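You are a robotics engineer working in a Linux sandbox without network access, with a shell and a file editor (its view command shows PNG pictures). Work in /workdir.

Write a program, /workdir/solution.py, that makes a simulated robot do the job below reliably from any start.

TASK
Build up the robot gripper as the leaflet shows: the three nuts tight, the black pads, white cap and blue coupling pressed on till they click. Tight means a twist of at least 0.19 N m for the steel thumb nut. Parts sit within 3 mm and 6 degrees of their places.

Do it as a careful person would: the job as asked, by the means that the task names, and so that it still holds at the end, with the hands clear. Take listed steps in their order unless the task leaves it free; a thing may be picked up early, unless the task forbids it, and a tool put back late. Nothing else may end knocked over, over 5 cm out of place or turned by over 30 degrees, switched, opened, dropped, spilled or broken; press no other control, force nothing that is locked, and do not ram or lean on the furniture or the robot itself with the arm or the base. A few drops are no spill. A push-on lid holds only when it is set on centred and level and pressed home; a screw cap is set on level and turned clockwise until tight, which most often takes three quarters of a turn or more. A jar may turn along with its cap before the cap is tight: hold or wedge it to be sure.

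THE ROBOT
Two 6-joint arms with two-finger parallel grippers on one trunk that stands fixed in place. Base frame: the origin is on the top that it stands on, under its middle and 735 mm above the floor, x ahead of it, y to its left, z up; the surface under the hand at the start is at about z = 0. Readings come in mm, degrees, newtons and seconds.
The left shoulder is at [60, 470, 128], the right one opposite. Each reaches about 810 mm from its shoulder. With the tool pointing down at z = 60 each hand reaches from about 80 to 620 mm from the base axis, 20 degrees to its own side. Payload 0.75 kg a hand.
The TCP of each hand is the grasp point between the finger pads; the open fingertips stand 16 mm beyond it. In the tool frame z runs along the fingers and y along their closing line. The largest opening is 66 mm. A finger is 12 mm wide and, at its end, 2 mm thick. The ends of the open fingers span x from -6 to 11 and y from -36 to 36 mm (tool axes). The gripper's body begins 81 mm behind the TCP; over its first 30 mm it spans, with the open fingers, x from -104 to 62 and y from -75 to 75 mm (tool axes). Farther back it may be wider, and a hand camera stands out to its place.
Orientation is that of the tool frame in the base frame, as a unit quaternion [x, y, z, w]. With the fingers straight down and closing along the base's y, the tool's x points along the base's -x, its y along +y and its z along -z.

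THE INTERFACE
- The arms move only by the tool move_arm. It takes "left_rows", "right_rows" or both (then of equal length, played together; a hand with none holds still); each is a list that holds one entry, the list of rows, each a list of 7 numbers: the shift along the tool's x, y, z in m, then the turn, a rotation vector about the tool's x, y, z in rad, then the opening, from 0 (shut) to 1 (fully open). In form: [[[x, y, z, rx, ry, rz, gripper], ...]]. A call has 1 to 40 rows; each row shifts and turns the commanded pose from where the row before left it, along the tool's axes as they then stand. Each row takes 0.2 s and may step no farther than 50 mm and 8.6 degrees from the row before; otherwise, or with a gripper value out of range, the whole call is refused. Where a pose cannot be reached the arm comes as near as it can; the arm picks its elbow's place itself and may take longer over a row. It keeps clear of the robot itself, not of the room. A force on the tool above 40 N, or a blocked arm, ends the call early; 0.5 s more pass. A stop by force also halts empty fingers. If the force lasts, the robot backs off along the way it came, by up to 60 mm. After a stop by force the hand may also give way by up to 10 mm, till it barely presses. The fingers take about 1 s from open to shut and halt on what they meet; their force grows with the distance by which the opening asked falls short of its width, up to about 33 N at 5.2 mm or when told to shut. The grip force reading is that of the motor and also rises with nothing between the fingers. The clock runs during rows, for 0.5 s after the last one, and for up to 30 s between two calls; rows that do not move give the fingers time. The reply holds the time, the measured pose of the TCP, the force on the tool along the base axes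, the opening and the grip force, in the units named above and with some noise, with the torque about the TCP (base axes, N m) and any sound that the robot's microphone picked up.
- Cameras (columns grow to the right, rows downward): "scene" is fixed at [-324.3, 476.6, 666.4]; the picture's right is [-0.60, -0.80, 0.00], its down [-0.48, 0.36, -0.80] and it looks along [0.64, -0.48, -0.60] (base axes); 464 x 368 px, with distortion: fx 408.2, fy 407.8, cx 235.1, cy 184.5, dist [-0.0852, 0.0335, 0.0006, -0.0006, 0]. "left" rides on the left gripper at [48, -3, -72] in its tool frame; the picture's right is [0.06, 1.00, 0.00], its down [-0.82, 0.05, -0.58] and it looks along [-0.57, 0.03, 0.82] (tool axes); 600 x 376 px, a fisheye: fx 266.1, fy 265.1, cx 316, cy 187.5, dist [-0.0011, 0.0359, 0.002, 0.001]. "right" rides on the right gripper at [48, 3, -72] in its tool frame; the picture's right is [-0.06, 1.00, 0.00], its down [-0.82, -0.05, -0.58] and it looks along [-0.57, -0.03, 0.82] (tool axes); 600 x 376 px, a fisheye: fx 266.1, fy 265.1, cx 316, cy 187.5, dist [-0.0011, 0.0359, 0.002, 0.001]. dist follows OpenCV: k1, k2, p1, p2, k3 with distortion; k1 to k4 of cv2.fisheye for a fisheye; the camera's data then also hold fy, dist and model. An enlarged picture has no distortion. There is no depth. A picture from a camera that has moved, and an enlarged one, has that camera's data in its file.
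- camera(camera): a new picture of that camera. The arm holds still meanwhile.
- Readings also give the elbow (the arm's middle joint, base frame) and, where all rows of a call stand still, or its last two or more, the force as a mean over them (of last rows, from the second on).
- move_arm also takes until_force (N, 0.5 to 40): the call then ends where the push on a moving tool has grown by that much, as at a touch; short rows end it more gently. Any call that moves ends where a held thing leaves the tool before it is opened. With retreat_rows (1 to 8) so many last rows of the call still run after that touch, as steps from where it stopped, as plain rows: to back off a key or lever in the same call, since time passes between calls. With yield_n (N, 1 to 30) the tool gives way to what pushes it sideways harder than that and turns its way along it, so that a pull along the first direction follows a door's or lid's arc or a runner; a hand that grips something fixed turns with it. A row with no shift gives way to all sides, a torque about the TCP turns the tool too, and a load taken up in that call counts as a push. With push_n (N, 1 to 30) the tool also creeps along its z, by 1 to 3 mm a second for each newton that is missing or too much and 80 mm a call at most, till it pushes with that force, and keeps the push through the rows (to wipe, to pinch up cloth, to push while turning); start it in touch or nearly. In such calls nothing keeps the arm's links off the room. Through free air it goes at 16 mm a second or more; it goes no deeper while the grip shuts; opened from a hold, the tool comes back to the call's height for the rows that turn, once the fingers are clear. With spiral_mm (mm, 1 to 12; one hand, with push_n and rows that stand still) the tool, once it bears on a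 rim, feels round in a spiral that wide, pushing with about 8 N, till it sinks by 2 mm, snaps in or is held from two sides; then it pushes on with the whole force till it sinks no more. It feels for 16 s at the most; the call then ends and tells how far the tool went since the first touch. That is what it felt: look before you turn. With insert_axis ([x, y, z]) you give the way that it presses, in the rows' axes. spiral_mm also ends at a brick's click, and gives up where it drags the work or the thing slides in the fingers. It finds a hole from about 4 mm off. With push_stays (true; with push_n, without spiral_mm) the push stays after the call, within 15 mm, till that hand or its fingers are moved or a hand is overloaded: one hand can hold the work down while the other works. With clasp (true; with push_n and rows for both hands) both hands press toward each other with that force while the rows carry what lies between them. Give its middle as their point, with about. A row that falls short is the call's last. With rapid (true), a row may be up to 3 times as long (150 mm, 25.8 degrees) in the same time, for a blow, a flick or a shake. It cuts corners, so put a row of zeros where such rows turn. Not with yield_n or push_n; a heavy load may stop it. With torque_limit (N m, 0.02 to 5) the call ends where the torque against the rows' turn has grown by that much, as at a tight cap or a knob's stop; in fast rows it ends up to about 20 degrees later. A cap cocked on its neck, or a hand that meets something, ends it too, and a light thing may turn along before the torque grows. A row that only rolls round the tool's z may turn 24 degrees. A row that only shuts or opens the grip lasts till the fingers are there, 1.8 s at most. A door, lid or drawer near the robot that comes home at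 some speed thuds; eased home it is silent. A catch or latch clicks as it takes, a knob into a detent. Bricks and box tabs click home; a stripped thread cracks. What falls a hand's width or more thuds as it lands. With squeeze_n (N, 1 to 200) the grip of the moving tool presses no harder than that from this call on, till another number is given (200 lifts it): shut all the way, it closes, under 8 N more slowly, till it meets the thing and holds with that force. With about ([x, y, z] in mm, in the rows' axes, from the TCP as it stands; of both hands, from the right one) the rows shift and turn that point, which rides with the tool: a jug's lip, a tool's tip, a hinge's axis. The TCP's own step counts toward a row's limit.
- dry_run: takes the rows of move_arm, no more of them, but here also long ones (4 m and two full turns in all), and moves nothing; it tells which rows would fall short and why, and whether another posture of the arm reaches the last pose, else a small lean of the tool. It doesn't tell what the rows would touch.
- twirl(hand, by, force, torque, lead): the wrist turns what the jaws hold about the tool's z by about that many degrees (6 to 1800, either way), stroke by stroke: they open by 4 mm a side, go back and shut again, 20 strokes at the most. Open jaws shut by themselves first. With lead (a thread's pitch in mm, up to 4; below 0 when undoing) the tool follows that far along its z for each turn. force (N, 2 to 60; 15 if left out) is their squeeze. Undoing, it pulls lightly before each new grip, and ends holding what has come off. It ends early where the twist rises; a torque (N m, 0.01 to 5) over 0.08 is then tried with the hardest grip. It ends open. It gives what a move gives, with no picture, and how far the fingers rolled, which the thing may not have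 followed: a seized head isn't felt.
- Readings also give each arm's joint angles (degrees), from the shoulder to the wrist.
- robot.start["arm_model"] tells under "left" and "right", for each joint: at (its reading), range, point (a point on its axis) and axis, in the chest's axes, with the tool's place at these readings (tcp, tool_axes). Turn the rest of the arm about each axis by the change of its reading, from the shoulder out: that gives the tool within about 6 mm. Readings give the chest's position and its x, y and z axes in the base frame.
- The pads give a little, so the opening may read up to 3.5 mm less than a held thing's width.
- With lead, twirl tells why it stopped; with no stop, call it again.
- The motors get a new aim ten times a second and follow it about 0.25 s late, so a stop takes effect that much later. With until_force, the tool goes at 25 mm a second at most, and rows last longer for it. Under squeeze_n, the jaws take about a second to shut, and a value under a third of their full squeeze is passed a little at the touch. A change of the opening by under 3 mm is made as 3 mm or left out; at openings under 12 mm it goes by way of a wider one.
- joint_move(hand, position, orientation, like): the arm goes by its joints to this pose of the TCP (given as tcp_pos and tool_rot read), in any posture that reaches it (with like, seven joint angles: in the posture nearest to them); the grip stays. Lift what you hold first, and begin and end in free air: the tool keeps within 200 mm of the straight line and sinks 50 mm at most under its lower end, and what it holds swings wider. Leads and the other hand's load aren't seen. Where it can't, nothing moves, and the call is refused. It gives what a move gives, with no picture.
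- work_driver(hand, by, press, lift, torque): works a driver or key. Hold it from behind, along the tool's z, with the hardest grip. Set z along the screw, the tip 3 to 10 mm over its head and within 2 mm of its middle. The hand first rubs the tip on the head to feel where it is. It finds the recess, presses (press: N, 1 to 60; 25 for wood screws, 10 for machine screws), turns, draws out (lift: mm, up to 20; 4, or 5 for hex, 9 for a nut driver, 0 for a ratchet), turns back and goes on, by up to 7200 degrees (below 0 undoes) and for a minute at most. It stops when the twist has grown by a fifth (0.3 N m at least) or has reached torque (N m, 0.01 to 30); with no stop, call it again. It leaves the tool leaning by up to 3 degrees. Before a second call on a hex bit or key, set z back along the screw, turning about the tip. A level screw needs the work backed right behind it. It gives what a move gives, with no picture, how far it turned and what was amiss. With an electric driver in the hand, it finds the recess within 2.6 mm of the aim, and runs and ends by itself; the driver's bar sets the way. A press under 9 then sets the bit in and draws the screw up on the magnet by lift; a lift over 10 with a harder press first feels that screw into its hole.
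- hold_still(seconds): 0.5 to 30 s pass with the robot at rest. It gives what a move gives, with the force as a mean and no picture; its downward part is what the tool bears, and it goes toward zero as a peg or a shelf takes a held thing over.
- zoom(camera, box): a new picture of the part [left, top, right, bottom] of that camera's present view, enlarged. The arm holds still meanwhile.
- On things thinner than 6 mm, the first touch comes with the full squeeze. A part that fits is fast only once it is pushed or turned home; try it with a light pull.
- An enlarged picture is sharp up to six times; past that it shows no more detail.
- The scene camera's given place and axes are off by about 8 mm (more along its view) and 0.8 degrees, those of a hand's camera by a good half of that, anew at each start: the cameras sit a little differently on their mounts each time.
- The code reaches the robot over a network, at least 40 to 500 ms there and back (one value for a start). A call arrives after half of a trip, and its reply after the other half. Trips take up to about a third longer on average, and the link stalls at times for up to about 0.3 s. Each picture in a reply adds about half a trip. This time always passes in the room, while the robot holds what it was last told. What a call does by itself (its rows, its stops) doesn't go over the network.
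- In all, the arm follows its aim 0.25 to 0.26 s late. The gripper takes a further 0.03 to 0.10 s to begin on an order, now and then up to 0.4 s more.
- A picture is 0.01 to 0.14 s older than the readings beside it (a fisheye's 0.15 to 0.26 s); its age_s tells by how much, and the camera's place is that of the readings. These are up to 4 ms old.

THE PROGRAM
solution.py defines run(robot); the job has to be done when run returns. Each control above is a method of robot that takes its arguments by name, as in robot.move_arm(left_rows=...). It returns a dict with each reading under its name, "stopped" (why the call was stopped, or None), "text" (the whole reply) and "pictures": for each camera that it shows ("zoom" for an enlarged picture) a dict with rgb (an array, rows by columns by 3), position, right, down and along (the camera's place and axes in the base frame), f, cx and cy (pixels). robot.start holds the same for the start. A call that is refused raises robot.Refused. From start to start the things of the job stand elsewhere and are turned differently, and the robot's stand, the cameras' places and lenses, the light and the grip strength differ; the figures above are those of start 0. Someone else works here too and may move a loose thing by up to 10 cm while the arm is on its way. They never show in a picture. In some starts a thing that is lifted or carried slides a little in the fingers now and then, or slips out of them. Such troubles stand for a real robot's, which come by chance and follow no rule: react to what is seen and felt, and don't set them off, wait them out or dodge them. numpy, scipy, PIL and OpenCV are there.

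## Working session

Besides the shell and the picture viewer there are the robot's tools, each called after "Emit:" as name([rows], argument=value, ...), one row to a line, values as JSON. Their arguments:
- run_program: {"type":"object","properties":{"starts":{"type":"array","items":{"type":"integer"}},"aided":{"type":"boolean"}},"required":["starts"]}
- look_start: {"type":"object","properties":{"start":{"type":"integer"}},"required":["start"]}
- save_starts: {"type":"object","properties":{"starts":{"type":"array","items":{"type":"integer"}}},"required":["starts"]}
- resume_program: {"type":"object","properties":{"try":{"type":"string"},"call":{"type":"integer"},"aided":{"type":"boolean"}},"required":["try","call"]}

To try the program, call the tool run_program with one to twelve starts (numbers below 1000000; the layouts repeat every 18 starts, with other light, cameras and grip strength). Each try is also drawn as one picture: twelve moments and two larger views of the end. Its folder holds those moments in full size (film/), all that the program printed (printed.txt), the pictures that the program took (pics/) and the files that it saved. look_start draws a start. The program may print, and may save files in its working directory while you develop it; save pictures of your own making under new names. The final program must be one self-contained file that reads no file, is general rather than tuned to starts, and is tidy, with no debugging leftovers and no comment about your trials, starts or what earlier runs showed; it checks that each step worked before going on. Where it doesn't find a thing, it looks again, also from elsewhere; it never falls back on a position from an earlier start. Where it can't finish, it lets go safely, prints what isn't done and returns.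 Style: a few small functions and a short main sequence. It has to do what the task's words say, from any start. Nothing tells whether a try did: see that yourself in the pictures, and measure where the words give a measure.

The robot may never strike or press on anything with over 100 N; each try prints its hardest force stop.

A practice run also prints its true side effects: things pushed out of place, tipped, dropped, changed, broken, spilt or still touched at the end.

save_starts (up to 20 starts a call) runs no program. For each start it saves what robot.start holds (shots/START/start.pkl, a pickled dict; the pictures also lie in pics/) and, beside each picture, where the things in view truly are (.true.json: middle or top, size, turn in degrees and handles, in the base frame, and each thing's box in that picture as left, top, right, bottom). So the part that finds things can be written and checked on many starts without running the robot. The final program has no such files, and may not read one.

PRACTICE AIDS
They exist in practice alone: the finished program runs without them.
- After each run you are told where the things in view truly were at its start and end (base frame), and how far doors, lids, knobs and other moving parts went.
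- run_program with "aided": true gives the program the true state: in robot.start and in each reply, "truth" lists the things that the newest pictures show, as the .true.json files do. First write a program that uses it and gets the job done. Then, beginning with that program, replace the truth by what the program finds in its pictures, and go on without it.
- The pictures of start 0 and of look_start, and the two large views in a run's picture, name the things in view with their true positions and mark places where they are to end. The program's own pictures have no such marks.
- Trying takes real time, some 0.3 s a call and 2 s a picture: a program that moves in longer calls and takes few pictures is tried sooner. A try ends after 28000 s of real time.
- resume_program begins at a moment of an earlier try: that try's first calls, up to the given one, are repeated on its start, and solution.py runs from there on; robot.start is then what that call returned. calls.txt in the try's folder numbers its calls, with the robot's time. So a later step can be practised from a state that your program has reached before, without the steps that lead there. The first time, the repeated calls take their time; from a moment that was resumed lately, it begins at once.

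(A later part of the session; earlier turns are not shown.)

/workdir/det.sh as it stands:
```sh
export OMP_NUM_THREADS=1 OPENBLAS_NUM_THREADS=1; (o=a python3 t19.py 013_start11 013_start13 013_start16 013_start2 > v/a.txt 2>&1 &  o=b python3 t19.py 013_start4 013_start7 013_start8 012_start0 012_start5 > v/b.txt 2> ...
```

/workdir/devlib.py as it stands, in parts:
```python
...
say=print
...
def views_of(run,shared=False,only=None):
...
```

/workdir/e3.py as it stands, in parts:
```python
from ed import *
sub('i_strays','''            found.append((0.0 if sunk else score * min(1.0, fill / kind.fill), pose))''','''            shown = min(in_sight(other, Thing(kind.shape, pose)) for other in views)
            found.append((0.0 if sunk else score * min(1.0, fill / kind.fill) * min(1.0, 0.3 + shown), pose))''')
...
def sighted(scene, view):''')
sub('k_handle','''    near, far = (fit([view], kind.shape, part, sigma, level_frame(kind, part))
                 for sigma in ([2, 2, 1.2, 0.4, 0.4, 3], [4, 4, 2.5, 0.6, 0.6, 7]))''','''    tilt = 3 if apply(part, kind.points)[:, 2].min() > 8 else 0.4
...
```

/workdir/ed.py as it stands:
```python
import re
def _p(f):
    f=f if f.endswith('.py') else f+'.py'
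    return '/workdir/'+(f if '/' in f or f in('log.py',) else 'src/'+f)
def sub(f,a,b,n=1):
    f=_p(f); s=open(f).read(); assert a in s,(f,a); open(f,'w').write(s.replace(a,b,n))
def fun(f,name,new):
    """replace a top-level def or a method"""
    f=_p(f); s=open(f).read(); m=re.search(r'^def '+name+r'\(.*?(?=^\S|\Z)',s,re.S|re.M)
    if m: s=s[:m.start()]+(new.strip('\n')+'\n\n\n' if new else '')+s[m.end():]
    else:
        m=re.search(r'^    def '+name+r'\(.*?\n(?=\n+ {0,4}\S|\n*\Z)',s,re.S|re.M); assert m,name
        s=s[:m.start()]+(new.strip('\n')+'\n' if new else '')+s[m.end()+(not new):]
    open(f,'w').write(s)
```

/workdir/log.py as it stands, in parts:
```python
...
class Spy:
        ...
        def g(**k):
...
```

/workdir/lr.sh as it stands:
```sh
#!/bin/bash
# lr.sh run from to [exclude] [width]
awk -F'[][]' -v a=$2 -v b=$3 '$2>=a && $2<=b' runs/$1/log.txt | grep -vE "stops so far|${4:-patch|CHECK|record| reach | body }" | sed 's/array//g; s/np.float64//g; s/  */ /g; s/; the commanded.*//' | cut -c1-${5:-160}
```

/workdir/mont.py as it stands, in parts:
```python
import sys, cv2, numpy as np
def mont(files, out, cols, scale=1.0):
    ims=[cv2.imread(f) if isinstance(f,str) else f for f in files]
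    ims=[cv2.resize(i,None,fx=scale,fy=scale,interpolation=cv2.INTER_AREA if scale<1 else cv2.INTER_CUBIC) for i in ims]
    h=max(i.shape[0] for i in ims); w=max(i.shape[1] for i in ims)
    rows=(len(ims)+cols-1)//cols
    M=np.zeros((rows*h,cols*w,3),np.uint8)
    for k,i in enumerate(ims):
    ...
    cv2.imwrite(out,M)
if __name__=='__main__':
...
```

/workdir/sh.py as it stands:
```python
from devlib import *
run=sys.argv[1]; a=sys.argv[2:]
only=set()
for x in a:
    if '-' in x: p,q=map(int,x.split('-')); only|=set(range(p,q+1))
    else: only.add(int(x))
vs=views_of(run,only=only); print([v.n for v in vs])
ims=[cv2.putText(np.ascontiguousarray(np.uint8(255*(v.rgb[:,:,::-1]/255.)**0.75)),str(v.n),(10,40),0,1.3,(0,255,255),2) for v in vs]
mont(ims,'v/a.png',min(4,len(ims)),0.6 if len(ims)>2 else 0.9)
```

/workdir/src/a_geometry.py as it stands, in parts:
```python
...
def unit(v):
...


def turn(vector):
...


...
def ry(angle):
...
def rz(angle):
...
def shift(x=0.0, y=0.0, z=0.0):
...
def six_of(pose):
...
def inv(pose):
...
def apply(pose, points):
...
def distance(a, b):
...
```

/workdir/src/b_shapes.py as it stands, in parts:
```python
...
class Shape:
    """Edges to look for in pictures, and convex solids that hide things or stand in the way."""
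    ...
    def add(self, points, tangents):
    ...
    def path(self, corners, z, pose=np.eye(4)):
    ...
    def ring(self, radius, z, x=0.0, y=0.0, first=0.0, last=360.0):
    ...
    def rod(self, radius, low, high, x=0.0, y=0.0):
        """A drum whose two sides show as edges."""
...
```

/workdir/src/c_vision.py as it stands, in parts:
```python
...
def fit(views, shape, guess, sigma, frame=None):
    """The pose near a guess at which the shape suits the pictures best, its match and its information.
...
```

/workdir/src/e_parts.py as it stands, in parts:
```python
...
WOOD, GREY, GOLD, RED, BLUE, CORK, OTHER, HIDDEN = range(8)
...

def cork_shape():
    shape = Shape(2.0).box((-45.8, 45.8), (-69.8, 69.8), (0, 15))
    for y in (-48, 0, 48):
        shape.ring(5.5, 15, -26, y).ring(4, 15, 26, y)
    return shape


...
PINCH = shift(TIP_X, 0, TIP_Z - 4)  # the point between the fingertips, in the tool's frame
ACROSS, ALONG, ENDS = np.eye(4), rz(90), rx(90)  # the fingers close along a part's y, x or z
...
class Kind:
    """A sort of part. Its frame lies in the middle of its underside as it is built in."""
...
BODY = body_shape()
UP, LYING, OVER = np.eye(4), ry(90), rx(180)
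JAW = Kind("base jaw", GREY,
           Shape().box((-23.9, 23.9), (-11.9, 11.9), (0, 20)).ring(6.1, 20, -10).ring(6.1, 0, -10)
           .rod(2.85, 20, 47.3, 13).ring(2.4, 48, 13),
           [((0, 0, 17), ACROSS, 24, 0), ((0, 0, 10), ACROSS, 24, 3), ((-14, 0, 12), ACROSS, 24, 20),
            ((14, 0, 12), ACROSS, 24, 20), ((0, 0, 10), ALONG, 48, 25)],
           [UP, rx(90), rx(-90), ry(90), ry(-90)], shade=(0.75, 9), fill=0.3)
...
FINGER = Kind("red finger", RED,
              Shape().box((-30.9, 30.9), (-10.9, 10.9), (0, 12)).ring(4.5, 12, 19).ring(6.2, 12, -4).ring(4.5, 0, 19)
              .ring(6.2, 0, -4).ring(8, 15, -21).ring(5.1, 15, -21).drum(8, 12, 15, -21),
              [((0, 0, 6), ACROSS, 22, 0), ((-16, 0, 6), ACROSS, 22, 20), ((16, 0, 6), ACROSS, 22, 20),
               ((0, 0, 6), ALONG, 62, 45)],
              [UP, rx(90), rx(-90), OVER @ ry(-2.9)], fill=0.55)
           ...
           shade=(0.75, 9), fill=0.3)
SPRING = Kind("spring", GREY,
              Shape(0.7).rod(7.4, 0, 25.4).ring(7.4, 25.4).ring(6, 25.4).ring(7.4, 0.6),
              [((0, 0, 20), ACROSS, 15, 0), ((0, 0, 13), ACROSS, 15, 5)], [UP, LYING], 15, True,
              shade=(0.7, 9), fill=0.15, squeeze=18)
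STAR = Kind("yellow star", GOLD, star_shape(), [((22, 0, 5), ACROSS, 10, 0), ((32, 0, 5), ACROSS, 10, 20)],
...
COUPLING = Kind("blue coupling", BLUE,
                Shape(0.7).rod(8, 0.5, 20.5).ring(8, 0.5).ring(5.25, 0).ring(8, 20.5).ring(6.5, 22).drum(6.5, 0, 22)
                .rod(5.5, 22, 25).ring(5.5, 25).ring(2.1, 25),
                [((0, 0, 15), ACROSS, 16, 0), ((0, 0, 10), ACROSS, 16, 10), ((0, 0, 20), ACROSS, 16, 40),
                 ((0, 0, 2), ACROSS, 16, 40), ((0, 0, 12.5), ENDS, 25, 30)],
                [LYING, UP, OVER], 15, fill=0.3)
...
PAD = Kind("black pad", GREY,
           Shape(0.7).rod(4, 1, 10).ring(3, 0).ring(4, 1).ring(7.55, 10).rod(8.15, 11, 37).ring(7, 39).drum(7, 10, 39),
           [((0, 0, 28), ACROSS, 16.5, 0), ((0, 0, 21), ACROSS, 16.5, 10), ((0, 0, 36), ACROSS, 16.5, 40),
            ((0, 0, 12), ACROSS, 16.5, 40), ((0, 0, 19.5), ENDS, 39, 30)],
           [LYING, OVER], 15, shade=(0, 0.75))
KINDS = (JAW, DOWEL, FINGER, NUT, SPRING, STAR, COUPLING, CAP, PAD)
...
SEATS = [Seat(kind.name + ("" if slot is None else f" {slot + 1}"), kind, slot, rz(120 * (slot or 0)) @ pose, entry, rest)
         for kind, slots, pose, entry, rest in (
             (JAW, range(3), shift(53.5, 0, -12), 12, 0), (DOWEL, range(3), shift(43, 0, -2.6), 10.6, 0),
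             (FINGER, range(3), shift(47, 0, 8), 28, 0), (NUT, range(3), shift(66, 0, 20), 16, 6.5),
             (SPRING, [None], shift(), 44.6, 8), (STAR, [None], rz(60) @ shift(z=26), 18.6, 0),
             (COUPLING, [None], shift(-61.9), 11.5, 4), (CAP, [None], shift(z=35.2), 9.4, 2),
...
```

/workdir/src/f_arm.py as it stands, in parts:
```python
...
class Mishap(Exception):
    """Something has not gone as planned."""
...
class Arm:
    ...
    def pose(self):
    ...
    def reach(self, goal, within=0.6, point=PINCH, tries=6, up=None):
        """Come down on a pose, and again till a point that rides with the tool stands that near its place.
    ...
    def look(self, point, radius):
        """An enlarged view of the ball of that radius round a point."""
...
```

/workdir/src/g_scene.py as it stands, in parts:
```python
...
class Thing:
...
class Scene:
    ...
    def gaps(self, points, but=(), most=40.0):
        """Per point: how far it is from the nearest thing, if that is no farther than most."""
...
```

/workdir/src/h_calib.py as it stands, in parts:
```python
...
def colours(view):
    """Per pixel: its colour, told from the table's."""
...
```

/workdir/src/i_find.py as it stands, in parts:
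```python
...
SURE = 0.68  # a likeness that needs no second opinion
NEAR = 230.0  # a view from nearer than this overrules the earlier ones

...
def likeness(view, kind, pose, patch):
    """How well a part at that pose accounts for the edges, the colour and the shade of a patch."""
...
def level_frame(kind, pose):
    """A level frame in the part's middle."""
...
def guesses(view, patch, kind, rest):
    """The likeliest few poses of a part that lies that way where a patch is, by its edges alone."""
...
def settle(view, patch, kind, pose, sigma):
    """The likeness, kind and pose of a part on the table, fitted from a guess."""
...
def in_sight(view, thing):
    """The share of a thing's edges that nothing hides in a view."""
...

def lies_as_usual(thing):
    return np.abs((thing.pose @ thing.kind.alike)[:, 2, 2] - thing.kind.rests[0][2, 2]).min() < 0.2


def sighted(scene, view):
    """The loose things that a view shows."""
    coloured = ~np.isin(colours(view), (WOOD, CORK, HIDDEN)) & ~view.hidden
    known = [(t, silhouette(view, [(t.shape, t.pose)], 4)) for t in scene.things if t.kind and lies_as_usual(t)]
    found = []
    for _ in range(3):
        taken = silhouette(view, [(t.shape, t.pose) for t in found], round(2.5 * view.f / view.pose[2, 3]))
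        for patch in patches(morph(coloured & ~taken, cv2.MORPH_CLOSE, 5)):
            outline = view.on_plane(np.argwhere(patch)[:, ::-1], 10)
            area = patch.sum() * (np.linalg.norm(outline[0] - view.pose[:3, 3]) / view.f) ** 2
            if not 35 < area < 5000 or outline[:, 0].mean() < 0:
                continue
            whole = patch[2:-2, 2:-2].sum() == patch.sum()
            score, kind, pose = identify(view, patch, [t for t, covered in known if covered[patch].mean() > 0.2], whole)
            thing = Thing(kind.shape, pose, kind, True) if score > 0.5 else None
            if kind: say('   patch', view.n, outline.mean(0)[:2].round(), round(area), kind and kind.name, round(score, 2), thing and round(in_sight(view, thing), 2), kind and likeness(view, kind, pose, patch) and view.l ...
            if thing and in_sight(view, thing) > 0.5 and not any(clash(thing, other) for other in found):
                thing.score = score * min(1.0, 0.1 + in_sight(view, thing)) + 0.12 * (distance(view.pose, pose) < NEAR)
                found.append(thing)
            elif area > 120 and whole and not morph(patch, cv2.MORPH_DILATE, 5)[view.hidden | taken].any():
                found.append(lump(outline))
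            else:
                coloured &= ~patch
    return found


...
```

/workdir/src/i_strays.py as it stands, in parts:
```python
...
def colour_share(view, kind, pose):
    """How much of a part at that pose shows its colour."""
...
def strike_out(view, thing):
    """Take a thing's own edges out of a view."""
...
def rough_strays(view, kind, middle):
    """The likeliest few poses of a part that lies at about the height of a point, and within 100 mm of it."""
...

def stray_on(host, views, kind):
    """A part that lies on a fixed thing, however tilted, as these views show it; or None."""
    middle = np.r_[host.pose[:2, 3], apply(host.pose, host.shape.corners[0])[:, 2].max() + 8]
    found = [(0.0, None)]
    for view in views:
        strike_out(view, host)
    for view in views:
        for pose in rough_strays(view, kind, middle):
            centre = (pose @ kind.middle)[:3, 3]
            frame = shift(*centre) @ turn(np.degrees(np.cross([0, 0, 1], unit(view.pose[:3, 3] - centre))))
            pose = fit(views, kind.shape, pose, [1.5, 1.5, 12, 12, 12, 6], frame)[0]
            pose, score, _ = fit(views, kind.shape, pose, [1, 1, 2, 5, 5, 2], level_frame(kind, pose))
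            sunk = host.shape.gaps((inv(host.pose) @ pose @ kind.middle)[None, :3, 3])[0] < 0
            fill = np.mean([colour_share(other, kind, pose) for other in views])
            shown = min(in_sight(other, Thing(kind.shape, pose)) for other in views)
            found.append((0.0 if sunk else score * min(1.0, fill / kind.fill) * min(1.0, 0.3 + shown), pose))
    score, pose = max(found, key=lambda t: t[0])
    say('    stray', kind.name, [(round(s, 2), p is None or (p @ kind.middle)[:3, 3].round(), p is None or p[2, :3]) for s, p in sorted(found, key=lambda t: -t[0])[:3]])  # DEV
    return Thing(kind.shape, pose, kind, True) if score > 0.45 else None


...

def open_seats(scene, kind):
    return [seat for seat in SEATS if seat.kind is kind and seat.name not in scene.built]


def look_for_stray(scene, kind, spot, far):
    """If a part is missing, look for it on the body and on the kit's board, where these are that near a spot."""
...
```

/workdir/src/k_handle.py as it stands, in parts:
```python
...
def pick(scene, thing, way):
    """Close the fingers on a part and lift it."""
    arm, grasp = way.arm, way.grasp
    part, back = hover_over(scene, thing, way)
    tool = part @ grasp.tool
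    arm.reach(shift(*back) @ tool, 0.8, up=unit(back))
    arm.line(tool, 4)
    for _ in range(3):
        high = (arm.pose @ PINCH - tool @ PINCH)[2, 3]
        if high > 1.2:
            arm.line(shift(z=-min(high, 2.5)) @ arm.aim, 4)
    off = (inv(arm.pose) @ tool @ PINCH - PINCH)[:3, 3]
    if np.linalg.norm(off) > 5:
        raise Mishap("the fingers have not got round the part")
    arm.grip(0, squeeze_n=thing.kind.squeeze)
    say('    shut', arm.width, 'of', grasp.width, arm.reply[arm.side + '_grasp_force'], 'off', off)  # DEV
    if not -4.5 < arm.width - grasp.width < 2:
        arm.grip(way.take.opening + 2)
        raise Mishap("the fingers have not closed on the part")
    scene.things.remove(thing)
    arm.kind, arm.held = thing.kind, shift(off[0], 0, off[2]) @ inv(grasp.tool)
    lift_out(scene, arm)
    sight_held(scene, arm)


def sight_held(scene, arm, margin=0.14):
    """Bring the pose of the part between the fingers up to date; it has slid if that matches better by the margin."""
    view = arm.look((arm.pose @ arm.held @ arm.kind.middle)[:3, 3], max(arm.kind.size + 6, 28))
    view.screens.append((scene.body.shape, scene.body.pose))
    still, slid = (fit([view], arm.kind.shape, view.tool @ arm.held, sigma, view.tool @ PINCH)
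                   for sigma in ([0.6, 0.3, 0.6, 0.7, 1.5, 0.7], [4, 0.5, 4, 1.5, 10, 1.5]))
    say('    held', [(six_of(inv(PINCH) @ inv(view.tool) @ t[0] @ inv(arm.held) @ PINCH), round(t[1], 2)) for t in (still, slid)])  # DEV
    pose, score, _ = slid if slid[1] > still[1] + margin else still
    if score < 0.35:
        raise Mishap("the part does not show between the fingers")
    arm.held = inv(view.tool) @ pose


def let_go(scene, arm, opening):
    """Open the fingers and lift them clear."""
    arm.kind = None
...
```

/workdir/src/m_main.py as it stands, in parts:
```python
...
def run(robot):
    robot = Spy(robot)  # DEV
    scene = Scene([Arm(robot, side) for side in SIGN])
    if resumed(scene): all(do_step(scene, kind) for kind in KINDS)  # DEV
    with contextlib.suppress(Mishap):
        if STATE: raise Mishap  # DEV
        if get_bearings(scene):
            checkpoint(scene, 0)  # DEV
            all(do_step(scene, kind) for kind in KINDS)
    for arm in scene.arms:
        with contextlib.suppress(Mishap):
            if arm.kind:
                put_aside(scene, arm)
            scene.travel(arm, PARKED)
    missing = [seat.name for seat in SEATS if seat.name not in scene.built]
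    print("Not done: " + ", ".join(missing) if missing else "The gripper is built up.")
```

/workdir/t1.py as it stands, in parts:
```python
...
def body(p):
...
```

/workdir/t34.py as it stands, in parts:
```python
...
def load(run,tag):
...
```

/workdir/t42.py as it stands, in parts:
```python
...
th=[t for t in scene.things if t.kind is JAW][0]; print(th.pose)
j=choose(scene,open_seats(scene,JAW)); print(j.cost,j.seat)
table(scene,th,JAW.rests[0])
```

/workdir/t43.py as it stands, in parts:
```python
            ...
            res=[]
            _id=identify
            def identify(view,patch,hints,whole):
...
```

View /workdir/v/a.png

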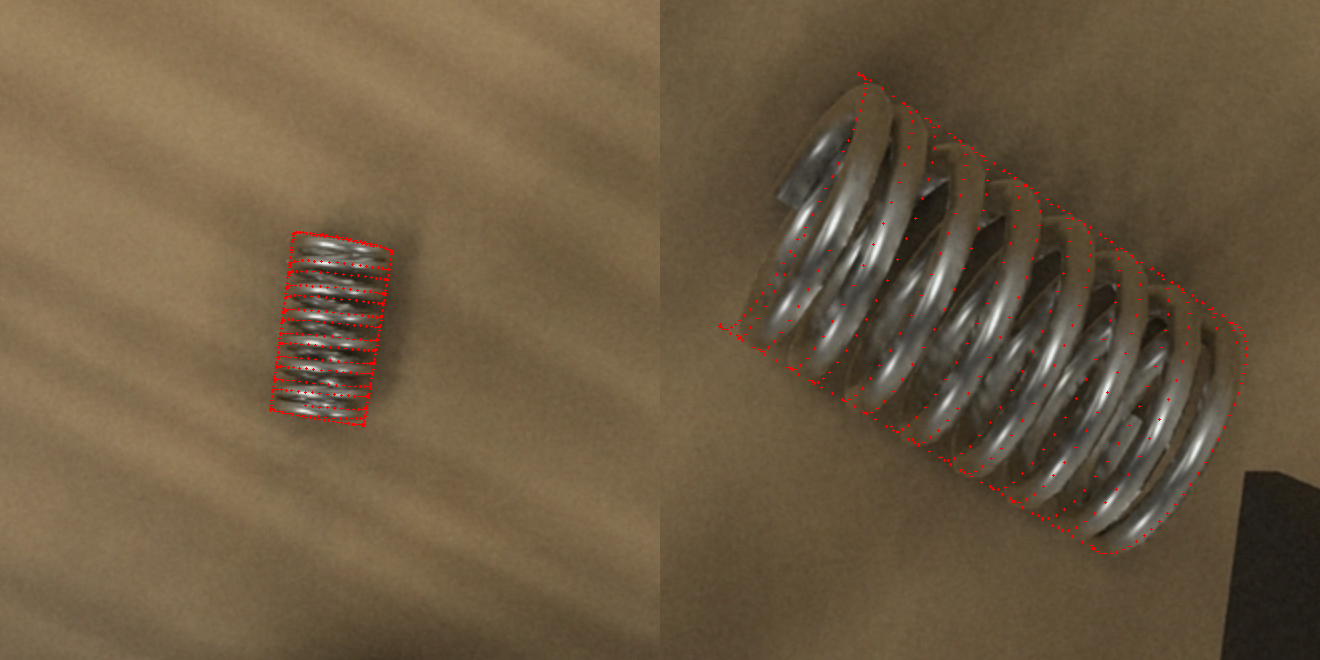

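```bash
cd /workdir; cp -r src src_bak5; cat t19.py; cat v/a.txt v/b.txt | tail -40; python3 - <<'EOF'
from ed import *
sub('e_parts',"""SPRING = Kind("spring", GREY,
              Shape(0.7).rod(7.4, 0, 25.4).ring(7.4, 25.4).ring(6, 25.4).ring(7.4, 0.6),
              [((0, 0, 20), ACROSS, 15, 0), ((0, 0, 13), ACROSS, 15, 5)], [UP, LYING], 15, True,
              shade=(0.7, 9), fill=0.15, squeeze=18)""","""SPRING = Kind("spring", GREY, spring_shape(), [((0, 0, 20), ACROSS, 15, 0), ((0, 0, 13), ACROSS, 15, 5)],
              [UP, LYING], 15, True, shade=(0.7, 9), fill=0.15, squeeze=18)""")
sub('e_parts',"def cork_shape():",'''def spring_shape():
    shape = Shape(0.7).rod(7.4, 0, 25.4).ring(6, 25.4)
    for z in np.linspace(0.6, 25.4, 7):
        shape.ring(7.4, z)
    return shape


def cork_shape():''')
fun('i_find','lies_as_usual','')
fun('i_find','identify','''
def unusual(kind, pose):
    """Whether a part lies otherwise than it is laid out."""
    return np.abs((pose @ kind.alike)[:, 2, 2] - kind.rests[0][2, 2]).min() > 0.2


def identify(view, patch, kinds, hints, whole):
    """How surely a patch shows a part, its kind and its pose: as a known thing, else in the usual ways to lie, else in any."""
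    def merit(found):
        return found[0] and found[0] - DOUBT * unusual(*found[1:])

    shown = np.bincount(colours(view)[patch], minlength=8) / patch.sum()
    colour = next((c for c in (RED, BLUE, GOLD) if shown[c] > 0.25), GREY)
    patch = patch & (colours(view) == colour)
    found = [(0.0, None, None)] + [settle(view, patch, t.kind, t.pose, 4) for t in hints if t.kind.colour == colour]
    for rests in (slice(1), slice(1, None)):
        if whole and patch.sum() > 20 and not any(t[0] >= SURE and not unusual(*t[1:]) for t in found):
            rough = [(likeness(view, kind, pose, patch) ** 0.3 * score, kind, pose) for kind in kinds if kind.colour == colour
                     for rest in kind.rests[rests] for score, pose in guesses(view, patch, kind, rest)]
            found += [settle(view, patch, kind, pose, 1.5) for score, kind, pose in sorted(rough, key=lambda g: -g[0])[:4] if score]
    best = max(found, key=merit)
    if best[1] in (JAW, FINGER, COUPLING, PAD):
        frame = level_frame(*best[1:])
        best = max(best, settle(view, patch, best[1], frame @ rz(180) @ inv(frame) @ best[2], 3), key=merit)
    return best
''')
sub('i_find',"NEAR = 230.0","DOUBT = 0.08  # what a part has to match better by, to be taken to lie in an unusual way\nNEAR = 230.0")
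sub('i_find',"for t in scene.things if t.kind and lies_as_usual(t)]\n    found = []","for t in scene.things if t.kind]\n    found, kinds = [], [kind for kind in KINDS if open_seats(scene, kind)]")
sub('i_find',"identify(view, patch, [t for t","identify(view, patch, kinds, [t for t")
sub('i_find',"""                thing.score = score * min(1.0, 0.1 + in_sight(view, thing)) + 0.12 * (distance(view.pose, pose) < NEAR)
""","""                thing.score = score * min(1.0, 0.1 + in_sight(view, thing)) - DOUBT * unusual(kind, pose)
                thing.score += 0.12 * (distance(view.pose, pose) < NEAR)
""")
fun('i_strays','open_seats','')
sub('i_find',"def sighted(scene, view):",'''def open_seats(scene, kind):
    return [seat for seat in SEATS if seat.kind is kind and seat.name not in scene.built]


def sighted(scene, view):''')
EOF
```

```text
exec(open('t15.py').read().split("if __name__")[0])
NAMES={'base jaw':JAW,'brass dowel':DOWEL,'gripper finger':FINGER,'ejector spring':SPRING,'ejector star':STAR,'steel thumb nut':NUT,'grip pad':PAD}
LOG=open('v/det%s.log'%os.environ.get('o','a'),'w'); say=lambda *a:print(*a,file=LOG)
ims=[]
for run in sys.argv[1:]:
    V,arms,C=setup(run); V=V[:C['nsurvey']]; t=time.time(); say(run)
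    scene=Scene(list(arms.values())); scene.body=Thing(body_shape(),C['body']); scene.things.append(scene.body)
    mark_boards(scene,V); mark_leaflets(scene,V)
    for v in V: take_in(scene,v)
    im=mosaic(V); P=lambda p:(int(560-p[1]),int(660-p[0]))
    for th in scene.things+scene.fixtures:
        for c in th.shape.corners:
            c=apply(th.pose,c); c=c[c[:,2]<70]
            if len(c): cv2.polylines(im,[cv2.convexHull(np.array([P(p) for p in c]))],True,(0,255,0))
        if th.kind: cv2.putText(im,f'{th.kind.name.split()[-1]} {th.score:.2f}',P(th.pose[:,3]+[20,20,0,0]),0,0.55,(255,255,255),1,cv2.LINE_AA)
    ims.append(im); err=[]
    for x in truth(int(run.split('start')[1])):
        d=[((th.pose@th.kind.middle)[:3,3]-x['centre']) for th in scene.things if th.kind is NAMES[x['name']]]
        d=min(d,key=np.linalg.norm) if d else np.array([99,99,99])
        if np.linalg.norm(d)>12: print('  MISSED',x['name'],x['centre'])
        else: err.append(d)
    print(run,round(time.time()-t),'s',[sum(th.kind is k for th in scene.things) for k in KINDS],'err',np.abs(err).max(0),'min score',min(th.score for th in scene.things if th.kind))
mont(ims,'v/%s.png'%os.environ.get('o','a'),min(2,len(ims)),0.68 if len(ims)>1 else 1.2)
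  MISSED ejector star [152.0, 27.0, 4.0]
013_start11 40 s [3, 3, 3, 4, 1, 1, 1, 1, 3] err [10.33  7.99  1.83] min score 0.5464178156852723
013_start13 28 s [3, 3, 3, 3, 1, 1, 1, 1, 3] err [8.18 8.61 1.02] min score 0.6152377128601074
013_start16 41 s [3, 3, 3, 3, 1, 1, 1, 1, 3] err [9.38 4.45 1.37] min score 0.6829575896263123
013_start2 41 s [3, 3, 3, 3, 1, 1, 1, 1, 3] err [9.27 4.28 1.66] min score 0.6734431385993958
013_start4 36 s [3, 3, 3, 3, 1, 1, 1, 1, 3] err [4.25 7.55 1.52] min score 0.6383508443832397
013_start7 26 s [3, 3, 3, 3, 1, 1, 1, 1, 3] err [5.07 7.39 1.47] min score 0.6022925972938538
013_start8 27 s [3, 3, 3, 3, 1, 1, 1, 1, 3] err [5.96 4.14 2.06] min score 0.6506624221801758
012_start0 32 s [3, 3, 3, 3, 1, 1, 1, 1, 3] err [4.56 8.33 1.34] min score 0.5919766686499338
012_start5 33 s [3, 3, 3, 3, 1, 1, 1, 1, 3] err [4.22 7.97 2.06] min score 0.7063198089599609
```

```bash
cd /workdir; python3 - <<'EOF'
from ed import *
sub('i_strays',"""            sunk = host.shape.gaps((inv(host.pose) @ pose @ kind.middle)[None, :3, 3])[0] < 0
""","")
sub('i_strays',"found.append((0.0 if sunk else score * min(1.0, fill / kind.fill) * min(1.0, 0.3 + shown), pose))","found.append((score * min(1.0, fill / kind.fill) * min(1.0, 0.3 + shown) * resting(host, kind, pose), pose))")
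sub('i_strays',"def stray_on(",'''def resting(host, kind, pose):
    """How well (0 to 1) a part at that pose lies on a thing: neither sunk in it, nor in the air, nor beside it."""
    middle = (pose @ kind.middle)[:3, 3]
    points = apply(pose, np.vstack([kind.points, kind.shape.points]))
    gap = host.shape.gaps(apply(inv(host.pose), np.vstack([points, middle]))).min()
    return np.clip(1.3 - abs(gap) / 10, 0, 1) * (middle[2] > 0.8 * apply(host.pose, host.shape.corners[0])[:, 2].max())


def stray_on(''')
EOF
cat > t45.py <<'EOF'
from t34 import *
import devlib
jobs=[]
for d in sorted(glob.glob('runs/030_*')):
    L=open(d+'/log.txt').read().splitlines(); seen=set()
    for i,l in enumerate(L):
        if 'LOOK_ON' in l and l.endswith('True'):
            n=int(l[1:l.index(']')]); kind=next(k for k in KINDS if k.name in l)
            rest=[x for x in L[i:i+12] if 'TRUTH' in x or 'stray' in x][:2]
            if len(rest)<2: continue
            tr=rest[1].split('TRUTH')[1]
            if (kind.name,tr) in seen: continue
            seen.add((kind.name,tr)); jobs.append((os.path.basename(d),n,int(rest[0][1:rest[0].index(']')]),kind,tr))
part=int(sys.argv[1])
devlib.say=lambda *a:0
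for run,n,m,kind,tr in jobs[part::2]:
    scene=load(run,f'on{n}'); vs=views_of(run,only=set(range(n+1,m+1)))
    for v in vs:
        seen=fit([v],scene.body.shape,scene.body.pose,[3,3,2,.6,.6,1])[0]; v.pose=scene.body.pose@inv(seen)@v.pose
    out=[]; devlib.say=lambda *a:out.append(a[2])
    t=time.time(); stray_on(scene.body,vs,kind)
    print(run[-2:],m,kind.name,[(float(s),p is True or p.astype(int).tolist(),z is True or z.round(1).tolist()) for s,p,z in out[0][:2]],'TRUE',tr.replace('.0',''),round(time.time()-t),flush=True)
EOF
export OMP_NUM_THREADS=1 OPENBLAS_NUM_THREADS=1; (timeout 570 python3 t45.py 0 > v/a.txt 2>&1 & timeout 570 python3 t45.py 1 > v/b.txt 2>&1; wait); sort v/a.txt v/b.txt | sed 's/, /,/g; s/-0\.0/0/g; s/0\.0\b/0/g'; ./lr.sh 030_start23 285 312 'CHECK|reach| body|patch'
```

```text
18 264 red finger [(0.88,[241,-3,67],[0,0,1.0]),(0.88,[241,-3,67],[0,0,1.0])] TRUE  [([241,-4,66],114,0)] 32
18 367 red finger [(0.6,[245,-34,78],[-0.1,-1.0,0.1]),(0.54,[246,-36,64],[0,0,-1.0])] TRUE  [([247,-38,68],65,148),([332,-21,74],0,0),([262,22,74],120,0)] 28
19 773 spring [(0.26,[278,-16,68],[-0.2,0,1.0]),(0.15,[286,-36,50],[-1.0,0,-0.3])] TRUE  [] 7
20 1090 spring [(0.64,[223,-34,70],[-0.7,-0.2,-0.7]),(0.6,[222,-35,72],[-1.0,0.1,-0.3])] TRUE  [([224,-37,65],100,90)] 12
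20 284 red finger [(0.79,[250,21,86],[0.4,-0.1,0.9]),(0.79,[250,21,86],[0.4,-0.1,0.9])] TRUE  [([257,18,87],105,26)] 33
20 439 thumb nut [(0.67,[329,-15,86],[0,0,1.0]),(0.66,[330,-15,86],[0.1,0,1.0])] TRUE  [([336,-17,85],-117,1)] 11
20 870 thumb nut [(0.48,[324,2,71],[-1.0,0,0]),(0.43,[324,3,68],[-1.0,0,0])] TRUE  [([351,-20,85],-67,0),([331,1,71],-177,90),([252,37,85],-169,0)] 9
21 953 black pad [(0.15,[258,-88,73],[-1.0,0,-0.2]),(0.15,[254,-86,77],[-1.0,0.2,0])] TRUE  [] 13
23 181 brass dowel [(0.59,[277,-93,63],[-1.0,0,0]),(0.59,[277,-93,63],[-1.0,0,0])] TRUE  [([276,-92,63],60,90)] 11
23 240 brass dowel [(0.67,[254,12,74],[-1.0,0,0]),(0.67,[254,12,74],[-1.0,0,0])] TRUE  [([276,-92,63],60,90),([263,-57,66],-166,0),([254,14,71],-88,90)] 4
23 264 brass dowel [(0.69,[306,-15,69],[-0.1,-0.1,1.0]),(0.66,[306,-15,69],[-0.1,-0.1,1.0])] TRUE  [([276,-92,63],60,90),([263,-57,66],-166,0),([306,-13,68],-20,0)] 10
23 375 brass dowel [(0.7,[272,20,72],[-1.0,-0.1,0]),(0.7,[272,20,72],[-1.0,0,0])] TRUE  [([273,21,71],-84,90),([263,-57,66],-166,0),([329,-20,66],-45,0)] 9
23 425 red finger [(0.78,[249,-18,70],[-0.2,0,1.0]),(0.78,[249,-18,70],[-0.2,0,1.0])] TRUE  [([249,-17,70],120,8)] 32
23 546 thumb nut [(0.28,[298,-21,71],[0,-0.1,1.0]),(0.22,[278,-9,52],[0,-0.1,1.0])] TRUE  [] 11
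23 696 thumb nut [(0.33,[292,-24,91],[-1.0,0,0.2]),(0.33,[292,-24,91],[-1.0,0,-0.2])] TRUE  [([351,-20,85],171,0)] 8
26 122 base jaw [(0.72,[234,11,84],[0,0,1.0]),(0.72,[234,11,83],[0,0,1.0])] TRUE  [([258,-67,70],-120,0),([238,13,82],120,0)] 41
26 144 base jaw [(0.73,[234,11,82],[0,0,1.0]),(0.67,[234,11,82],[0,0,1.0])] TRUE  [([258,-67,70],-120,0),([238,13,82],120,0),([310,-34,82],-95,90)] 40
26 226 base jaw [(0.56,[307,-35,79],[-1.0,-0.1,0]),(0.43,[308,-36,78],[-1.0,0,0.1])] TRUE  [([258,-67,70],-120,0),([258,26,70],120,0),([310,-34,82],-95,90)] 42
26 292 brass dowel [(0.66,[252,9,77],[0,0,1.0]),(0.66,[252,9,77],[0,0,1.0])] TRUE  [([256,11,77],153,0),([263,-57,66],-7,0)] 4
26 349 brass dowel [(0.37,[323,-17,71],[-1.0,0,-0.2]),(0.36,[323,-18,69],[-1.0,0,0.1])] TRUE  [([263,18,66],-162,0),([328,-15,71],156,71),([263,-57,66],-7,0)] 6
26 495 red finger [(0.71,[255,16,87],[0.5,-0.3,0.8]),(0.71,[255,16,87],[0.5,-0.3,0.8])] TRUE  [([259,18,88],120,37)] 24
26 968 spring [(0.53,[272,-47,89],[-0.8,-0.1,-0.5]),(0.52,[272,-47,88],[-0.8,-0.2,-0.5])] TRUE  [([277,-47,88],-15,92)] 13
28 799 blue coupling [(0.61,[242,-33,66],[-1.0,-0.2,0]),(0.61,[242,-33,65],[-1.0,-0.2,0])] TRUE  [([286,-20,71],-142,0)] 11
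28 885 white cap [(0.21,[256,35,72],[-0.2,-0.3,-0.9]),(0.19,[261,32,86],[-1.0,-0.1,-0.1])] TRUE  [] 6
30 709 yellow star [(0.79,[256,-22,77],[0.3,-0.3,0.9]),(0.79,[256,-22,77],[0.3,-0.3,0.9])] TRUE  [([248,-32,78],-6,22)] 7
30 845 white cap [(0.34,[237,-27,54],[-0.1,0,-1.0]),(0.33,[236,-27,53],[-0.1,-0.1,-1.0])] TRUE  [] 10
32 364 red finger [(0.86,[300,-51,68],[-0.2,0,-1.0]),(0.86,[300,-51,68],[-0.2,0,-1.0])] TRUE  [([261,20,74],120,0),([300,-53,69],6,168)] 30
32 449 red finger [(0.83,[300,-51,68],[-0.2,0,-1.0]),(0.83,[300,-51,68],[-0.2,0,-1.0])] TRUE  [([261,20,74],120,0),([332,-19,74],0,0),([300,-53,69],6,168)] 33
33 133 base jaw [(0.76,[317,40,82],[0,0,1.0]),(0.76,[317,40,81],[0,0,1.0])] TRUE  [([262,-24,78],-121,20),([316,39,82],0,0)] 37
33 403 base jaw [(0.2,[204,83,55],[0.3,0.9,-0.2]),(0.1,[215,100,87],[0.4,-0.9,0.1])] TRUE  [([258,-17,70],-120,0),([339,30,70],0,0)] 38
33 89 base jaw [(0.7,[264,-23,75],[0,-0.3,1.0]),(0.53,[273,-29,65],[0.1,-1.0,0])] TRUE  [([262,-24,78],-121,20)] 39
34 618 thumb nut [(0.87,[309,53,65],[-0.1,0,1.0]),(0.87,[309,53,65],[-0.1,0,1.0])] TRUE  [([351,-20,85],160,0),([252,-77,85],-159,0),([307,51,66],54,0)] 10
34 744 spring [(0.6,[238,0,64],[-1.0,-0.1,0.1]),(0.59,[238,0,64],[-1.0,-0.1,0.1])] TRUE  [([236,-1,65],132,90)] 9
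34 885 spring [(0.26,[382,-39,64],[0.3,-0.1,0.9]),(0.19,[379,-52,58],[-1.0,0,-0.2])] TRUE  [] 10
[285] held [(([ 0.26, 0.01, -0.45, -0.14, -0.46, 0. ]), 0.78), (([ 1.28, 0.32, -1.24, -2.45, 7.04, -0.01]), 0.64)]
[286] off [ 0.21 -0.02 4.2 0.1 -0.48 0.12]
[287] lower 7.6 [-0.23 0.56 7.2 0.25 -0.39] [-0.2, 0.7, 2.7] False
[288] lower 3.6 [-0.12 0.56 2.7 0.28 -0.42] [1.3, 1.3, 2.3] False
[289] lower -1.5 [-0.11 0.77 -0.81 0.31 -0.44] [2.2, 4.7, 9.6] False
[292] inspect [-0.4 0.68 1.02 -0.36 -0.31 0. ] 0.72 0.78 19
[292] record base jaw 1 [ 0.35 0.4 -0. -0.01 0.01 2.08] 0.78
[292] record brass dowel 1 [ 0.5 0.62 -0. -0.01 -0. 0.3 ] 0.74
[292] == brass dowel brass dowel 2 right 156 [276.96 -93.45 62.97]
[294] seen 0.0 [276.96 -93.45 62.97] right cost 156 g27 w10 take 90 tilt 58 open 12 put 39 tilt 31 open 8
[297] closer 0.81 [ 1.03 -0.29 1.17 -1.92 1.8 1.15] z 58.9 up [-0.13 -0.24 0.96]
[301] shut 8.6 of 10 32.7 off [-1.11 1.14 0.36]
[304] held [(([ 0.35, 0.01, -0.4 , -0.15, 0.47, 0.09]), 0.85), (([ 0.49, 0.03, -0.69, -0.16, 0.28, 0.08]), 0.85)]
[307] held [(([ 1.11, 0.02, 0.49, 0. , -0.01, -0. ]), 0.2), (([17.11, 0.14, 4.98, -0.22, 0.97, 0.08]), 0.1)]
[307] MISHAP the part does not show between the fingers
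[310] held [(([-1.02, -0.09, -0.51, -0.04, -0.09, 0.05]), 0.23), (([ 3.56, 0.1 , 2.38, -0.05, -0.21, -0.01]), 0.11)]
[310] MISHAP the part does not show between the fingers
```

```bash
cd /workdir; python3 sh.py 030_start23 297 304 307 310; ./lr.sh 030_start23 310 345 'CHECK|reach| body|patch' | head -30; sed -n '303,308p' runs/030_start23/calls.txt | cut -c1-250
```

```text
[297, 304, 307, 310]
[310] held [(([-1.02, -0.09, -0.51, -0.04, -0.09, 0.05]), 0.23), (([ 3.56, 0.1 , 2.38, -0.05, -0.21, -0.01]), 0.11)]
[310] MISHAP the part does not show between the fingers
[313] held [(([ 0.57, 0.04, 0.26, 0.01, -0.14, -0.01]), 0.14), (([ -6.69, -0.43, 4.6 , 1. , -34.47, -0.28]), 0.24)]
[313] MISHAP the part does not show between the fingers
[317] held [(([ 0.48, 0.15, 0.33, -0.07, 0.45, 0.01]), 0.19), (([ -4.12, 0.05, 11.24, -1.77, -45.37, -0.51]), 0.37)]
[318] STOP move_arm stopped in row 14 (right hand): the held thing left the tool
[318] MISHAP stopped in row 14 (right hand): the held thing left the tool
[323] == brass dowel brass dowel 2 right 166 [ 435.73 -303.89 5.05]
[325] seen 0.7 [ 435.44 -303.91 4.5 ] right cost 193 g27 w10 take 20 tilt 30 open 12 put 146 tilt 60 open 5
[328] closer 0.87 [-0.36 -0.36 0.16 -0.16 0.05 -0.28] z -0.5 up [ 0. -0. 1.]
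[331] shut 8.6 of 10 32.8 off [-0.84 -0.17 0.63]
[333] held [(([-0.81, 0.02, -0.47, -0.58, 0.07, -1. ]), 0.87), (([-0.72, 0.01, -0.67, -0.68, 0.15, -1.16]), 0.87)]
[337] held [(([0.07, 0.07, 0.01, 0.01, 0.02, 0.04]), 0.43), (([-3.32, -0. , 5.88, 0.1 , 37.55, -0. ]), 0.43)]
[338] off [ 0.12 0.48 8.43 -0.09 0.09 -0.2 ]
[342] held [(([ 0. , 0.01, -0.02, 0.02, 0.2 , 0.03]), 0.42), (([ 1.9 , 0.33, -3.3 , -0.38, -9.08, -0.46]), 0.46)]
[343] off [-0.55 0.5 2.69 0.34 0.08 -0.01]
[345] off [-0.27 -0.36 3.44 0.01 -0.12 -0.16]
303 788.1 s move_arm
304 788.2 s zoom
305 795.2 s move_arm
306 797.3 s move_arm
307 797.5 s zoom
308 799.6 s move_arm
```

View /workdir/v/a.png

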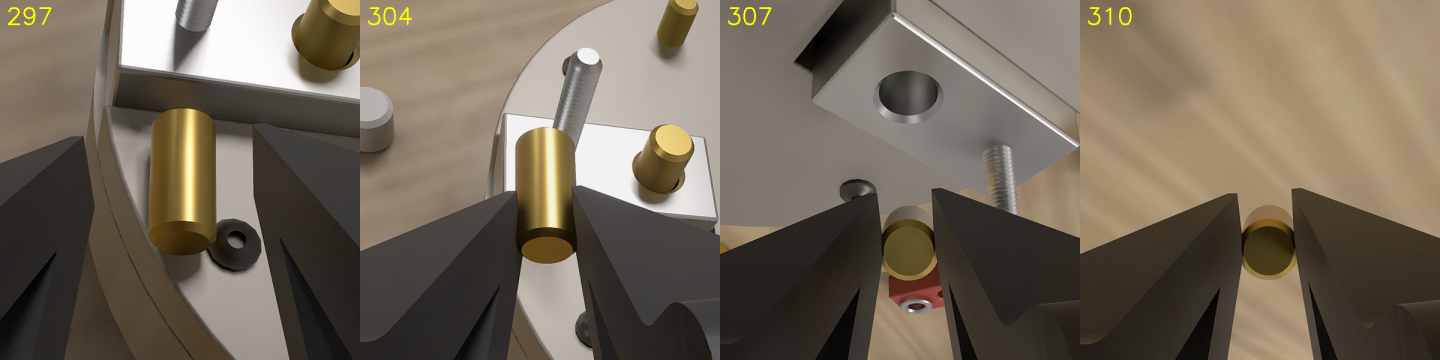

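```bash
cd /workdir; python3 - <<'EOF'
from ed import *
fun('k_handle','sight_held','''
def sight_held(scene, arm, margin=0.14):
    """Bring the pose of the part between the fingers up to date; it has slid if that matches better by the margin."""
    view = arm.look((arm.pose @ arm.held @ arm.kind.middle)[:3, 3], max(arm.kind.size + 6, 28))
    view.screens.append((scene.body.shape, scene.body.pose))
    pinch = view.tool @ PINCH
    still = fit([view], arm.kind.shape, view.tool @ arm.held, [0.6, 0.3, 0.6, 0.7, 1.5, 0.7], pinch)
    slid = max((fit([view], arm.kind.shape, pinch @ ry(swing) @ inv(PINCH) @ arm.held, [4, 0.5, 4, 1.5, 10, 1.5], pinch)
                for swing in (range(-75, 76, 15) if still[1] < 0.45 else [0])), key=lambda t: t[1])
    say('    held', [(six_of(inv(PINCH) @ inv(view.tool) @ t[0] @ inv(arm.held) @ PINCH), round(t[1], 2)) for t in (still, slid)])  # DEV
    pose, score, _ = slid if slid[1] > still[1] + margin else still
    if score < 0.35:
        raise Mishap("the part does not show between the fingers")
    arm.held = inv(view.tool) @ pose
''')
sub('k_handle',"""    sight_held(scene, arm)
    arm.reach(shift(z=7)""","""    with contextlib.suppress(Mishap):
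        sight_held(scene, arm)
    arm.reach(shift(z=7)""")
fun('i_strays','stray_on','''
def stray_on(host, views, kind):
    """A part that lies on a fixed thing, flat or tilted, as these views show it; or None."""
    middle = np.r_[host.pose[:2, 3], top_of(host) + 8]
    found = [(0.0, None)]
    for view in views:
        strike_out(view, host)
    for view in views:
        for pose, (tilt, doubt) in itertools.product(rough_strays(view, kind, middle), ((1, 0), (12, 0.05))):
            centre = (pose @ kind.middle)[:3, 3]
            frame = shift(*centre) @ turn(np.degrees(np.cross([0, 0, 1], unit(view.pose[:3, 3] - centre))))
            pose = fit(views, kind.shape, pose, [1.5, 1.5, 12, tilt, tilt, 6], frame)[0]
            pose, score, _ = fit(views, kind.shape, pose, [1, 1, 2, tilt / 2, tilt / 2, 2], level_frame(kind, pose))
            fill = min(1.0, np.mean([colour_share(other, kind, pose) for other in views]) / kind.fill)
            shown = min(1.0, *(0.3 + in_sight(other, Thing(kind.shape, pose)) for other in views))
            found.append((score * fill * shown * resting(host, kind, pose) - doubt, pose))
    score, pose = max(found, key=lambda t: t[0])
    say('    stray', kind.name, [(round(s, 2), p is None or (p @ kind.middle)[:3, 3].round(), p is None or p[2, :3]) for s, p in sorted(found, key=lambda t: -t[0])[:3]])  # DEV
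    return Thing(kind.shape, pose, kind, True) if score > 0.38 else None
''')
sub('i_strays',"(middle[2] > 0.8 * apply(host.pose, host.shape.corners[0])[:, 2].max())","(middle[2] > 0.8 * top_of(host))")
sub('i_strays',"def resting(",'''def top_of(host):
    return apply(host.pose, host.shape.corners[0])[:, 2].max()


def resting(''')
EOF
python3 - <<'EOF'
from devlib import *
print(apply(shift(z=58),BODY.corners[0])[:,2].max())
EOF
```

```text
46.0
```

```bash
cd /workdir; export OMP_NUM_THREADS=1 OPENBLAS_NUM_THREADS=1; (timeout 575 python3 t45.py 0 > v/a.txt 2>&1 & timeout 575 python3 t45.py 1 > v/b.txt 2>&1; wait); sort v/a.txt v/b.txt | sed 's/, /,/g; s/-0\.0/0/g; s/0\.0\b/0/g' | sed 's/),(0\.[^T]*TRUE/) TRUE/' | cut -c1-150
```

```text
18 264 red finger [(0.89,[241,-3,67],[0,0,1.0]) TRUE  [([241,-4,66],114,0)] 32
18 367 red finger [(0.56,[245,-36,68],[0,-1.0,-0.1]) TRUE  [([247,-38,68],65,148),([332,-21,74],0,0),([262,22,74],120,0)] 38
19 773 spring [(0.29,[312,-35,61],[0,0,1.0]) TRUE  [] 12
20 1090 spring [(0.61,[216,-36,68],[0,0,1.0]) TRUE  [([224,-37,65],100,90)] 12
20 284 red finger [(0.74,[250,21,86],[0.4,-0.1,0.9]) TRUE  [([257,18,87],105,26)] 34
20 439 thumb nut [(0.65,[329,-15,86],[0,0,1.0]) TRUE  [([336,-17,85],-117,1)] 9
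20 870 thumb nut [(0.5,[324,2,69],[-1.0,0,0]) TRUE  [([351,-20,85],-67,0),([331,1,71],-177,90),([252,37,85],-169,0)] 13
21 953 black pad [(0.22,[240,-30,65],[0,0,-1.0]) TRUE  [] 12
23 181 brass dowel [(0.59,[277,-93,64],[-1.0,0,0.1]) TRUE  [([276,-92,63],60,90)] 7
23 240 brass dowel [(0.68,[254,12,74],[-1.0,0,0]) TRUE  [([276,-92,63],60,90),([263,-57,66],-166,0),([254,14,71],-88,90)] 13
23 264 brass dowel [(0.69,[306,-14,69],[0,0,1.0]) TRUE  [([276,-92,63],60,90),([263,-57,66],-166,0),([306,-13,68],-20,0)] 13
23 375 brass dowel [(0.71,[272,20,72],[-1.0,0,0]) TRUE  [([273,21,71],-84,90),([263,-57,66],-166,0),([329,-20,66],-45,0)] 11
23 425 red finger [(0.76,[249,-18,67],[-0.1,0,-1.0]) TRUE  [([249,-17,70],120,8)] 36
23 546 thumb nut [(0.28,[279,-10,56],[0,0,1.0]) TRUE  [] 6
23 696 thumb nut [(0.28,[292,-24,91],[-1.0,-0.1,-0.2]) TRUE  [([351,-20,85],171,0)] 6
26 122 base jaw [(0.72,[234,11,84],[0,0,1.0]) TRUE  [([258,-67,70],-120,0),([238,13,82],120,0)] 52
26 144 base jaw [(0.73,[234,11,83],[0,0,1.0]) TRUE  [([258,-67,70],-120,0),([238,13,82],120,0),([310,-34,82],-95,90)] 54
26 226 base jaw [(0.45,[307,-37,80],[1.0,0.1,0.1]) TRUE  [([258,-67,70],-120,0),([258,26,70],120,0),([310,-34,82],-95,90)] 45
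26 292 brass dowel [(0.66,[252,9,77],[0,0,1.0]) TRUE  [([256,11,77],153,0),([263,-57,66],-7,0)] 9
26 349 brass dowel [(0.37,[323,-17,69],[-1.0,0,0]) TRUE  [([263,18,66],-162,0),([328,-15,71],156,71),([263,-57,66],-7,0)] 8
26 495 red finger [(0.66,[255,16,88],[0.5,-0.3,0.8]) TRUE  [([259,18,88],120,37)] 41
26 968 spring [(0.5,[272,-49,85],[-1.0,0,0]) TRUE  [([277,-47,88],-15,92)] 12
28 799 blue coupling [(0.61,[242,-33,66],[-1.0,0.1,0]) TRUE  [([286,-20,71],-142,0)] 10
28 885 white cap [(0.2,[259,34,72],[0,0,-1.0]) TRUE  [] 9
30 709 yellow star [(0.74,[256,-22,77],[0.3,-0.3,0.9]) TRUE  [([248,-32,78],-6,22)] 15
30 845 white cap [(0.36,[238,-27,56],[0,0,1.0]) TRUE  [] 10
32 364 red finger [(0.81,[300,-51,68],[-0.2,0,-1.0]) TRUE  [([261,20,74],120,0),([300,-53,69],6,168)] 38
32 449 red finger [(0.83,[300,-52,67],[-0.1,0,-1.0]) TRUE  [([261,20,74],120,0),([332,-19,74],0,0),([300,-53,69],6,168)] 33
33 133 base jaw [(0.78,[317,40,81],[0,0,1.0]) TRUE  [([262,-24,78],-121,20),([316,39,82],0,0)] 43
33 403 base jaw [(0.22,[201,91,45],[0,1.0,0]) TRUE  [([258,-17,70],-120,0),([339,30,70],0,0)] 37
33 89 base jaw [(0.62,[264,-22,75],[-0.1,-0.3,1.0]) TRUE  [([262,-24,78],-121,20)] 48
34 618 thumb nut [(0.85,[310,53,65],[0,0,1.0]) TRUE  [([351,-20,85],160,0),([252,-77,85],-159,0),([307,51,66],54,0)] 6
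34 744 spring [(0.59,[240,-1,66],[-1.0,0,0]) TRUE  [([236,-1,65],132,90)] 14
34 885 spring [(0.19,[379,-54,58],[-1.0,0,0]) TRUE  [] 17
```

```bash
cd /workdir; bash det.sh
```

```text
  MISSED ejector star [152.0, 27.0, 4.0]
013_start11 46 s [3, 3, 3, 4, 2, 1, 1, 1, 3] err [10.33  7.99  1.83] min score 0.2377962204694714
013_start13 34 s [3, 3, 3, 3, 1, 1, 1, 1, 3] err [8.18 8.61 1.02] min score 0.6152377128601074
013_start16 49 s [3, 3, 3, 3, 1, 1, 1, 1, 3] err [9.38 4.45 1.37] min score 0.5823721885681152
013_start2 38 s [3, 3, 3, 3, 1, 1, 1, 1, 3] err [9.27 4.28 1.66] min score 0.6734431385993958
013_start4 51 s [3, 3, 3, 3, 1, 1, 1, 1, 3] err [4.25 7.55 1.52] min score 0.6383508443832397
013_start7 37 s [3, 3, 3, 4, 1, 1, 1, 1, 3] err [5.07 7.39 1.47] min score 0.4150041234118383
013_start8 29 s [3, 3, 3, 3, 1, 1, 1, 1, 3] err [5.96 4.14 2.06] min score 0.6506624221801758
012_start0 41 s [3, 3, 3, 3, 1, 1, 1, 1, 3] err [4.56 8.33 1.34] min score 0.5919766686499338
012_start5 39 s [3, 3, 3, 3, 2, 1, 1, 1, 3] err [4.22 7.97 2.06] min score 0.3306176672232518
```

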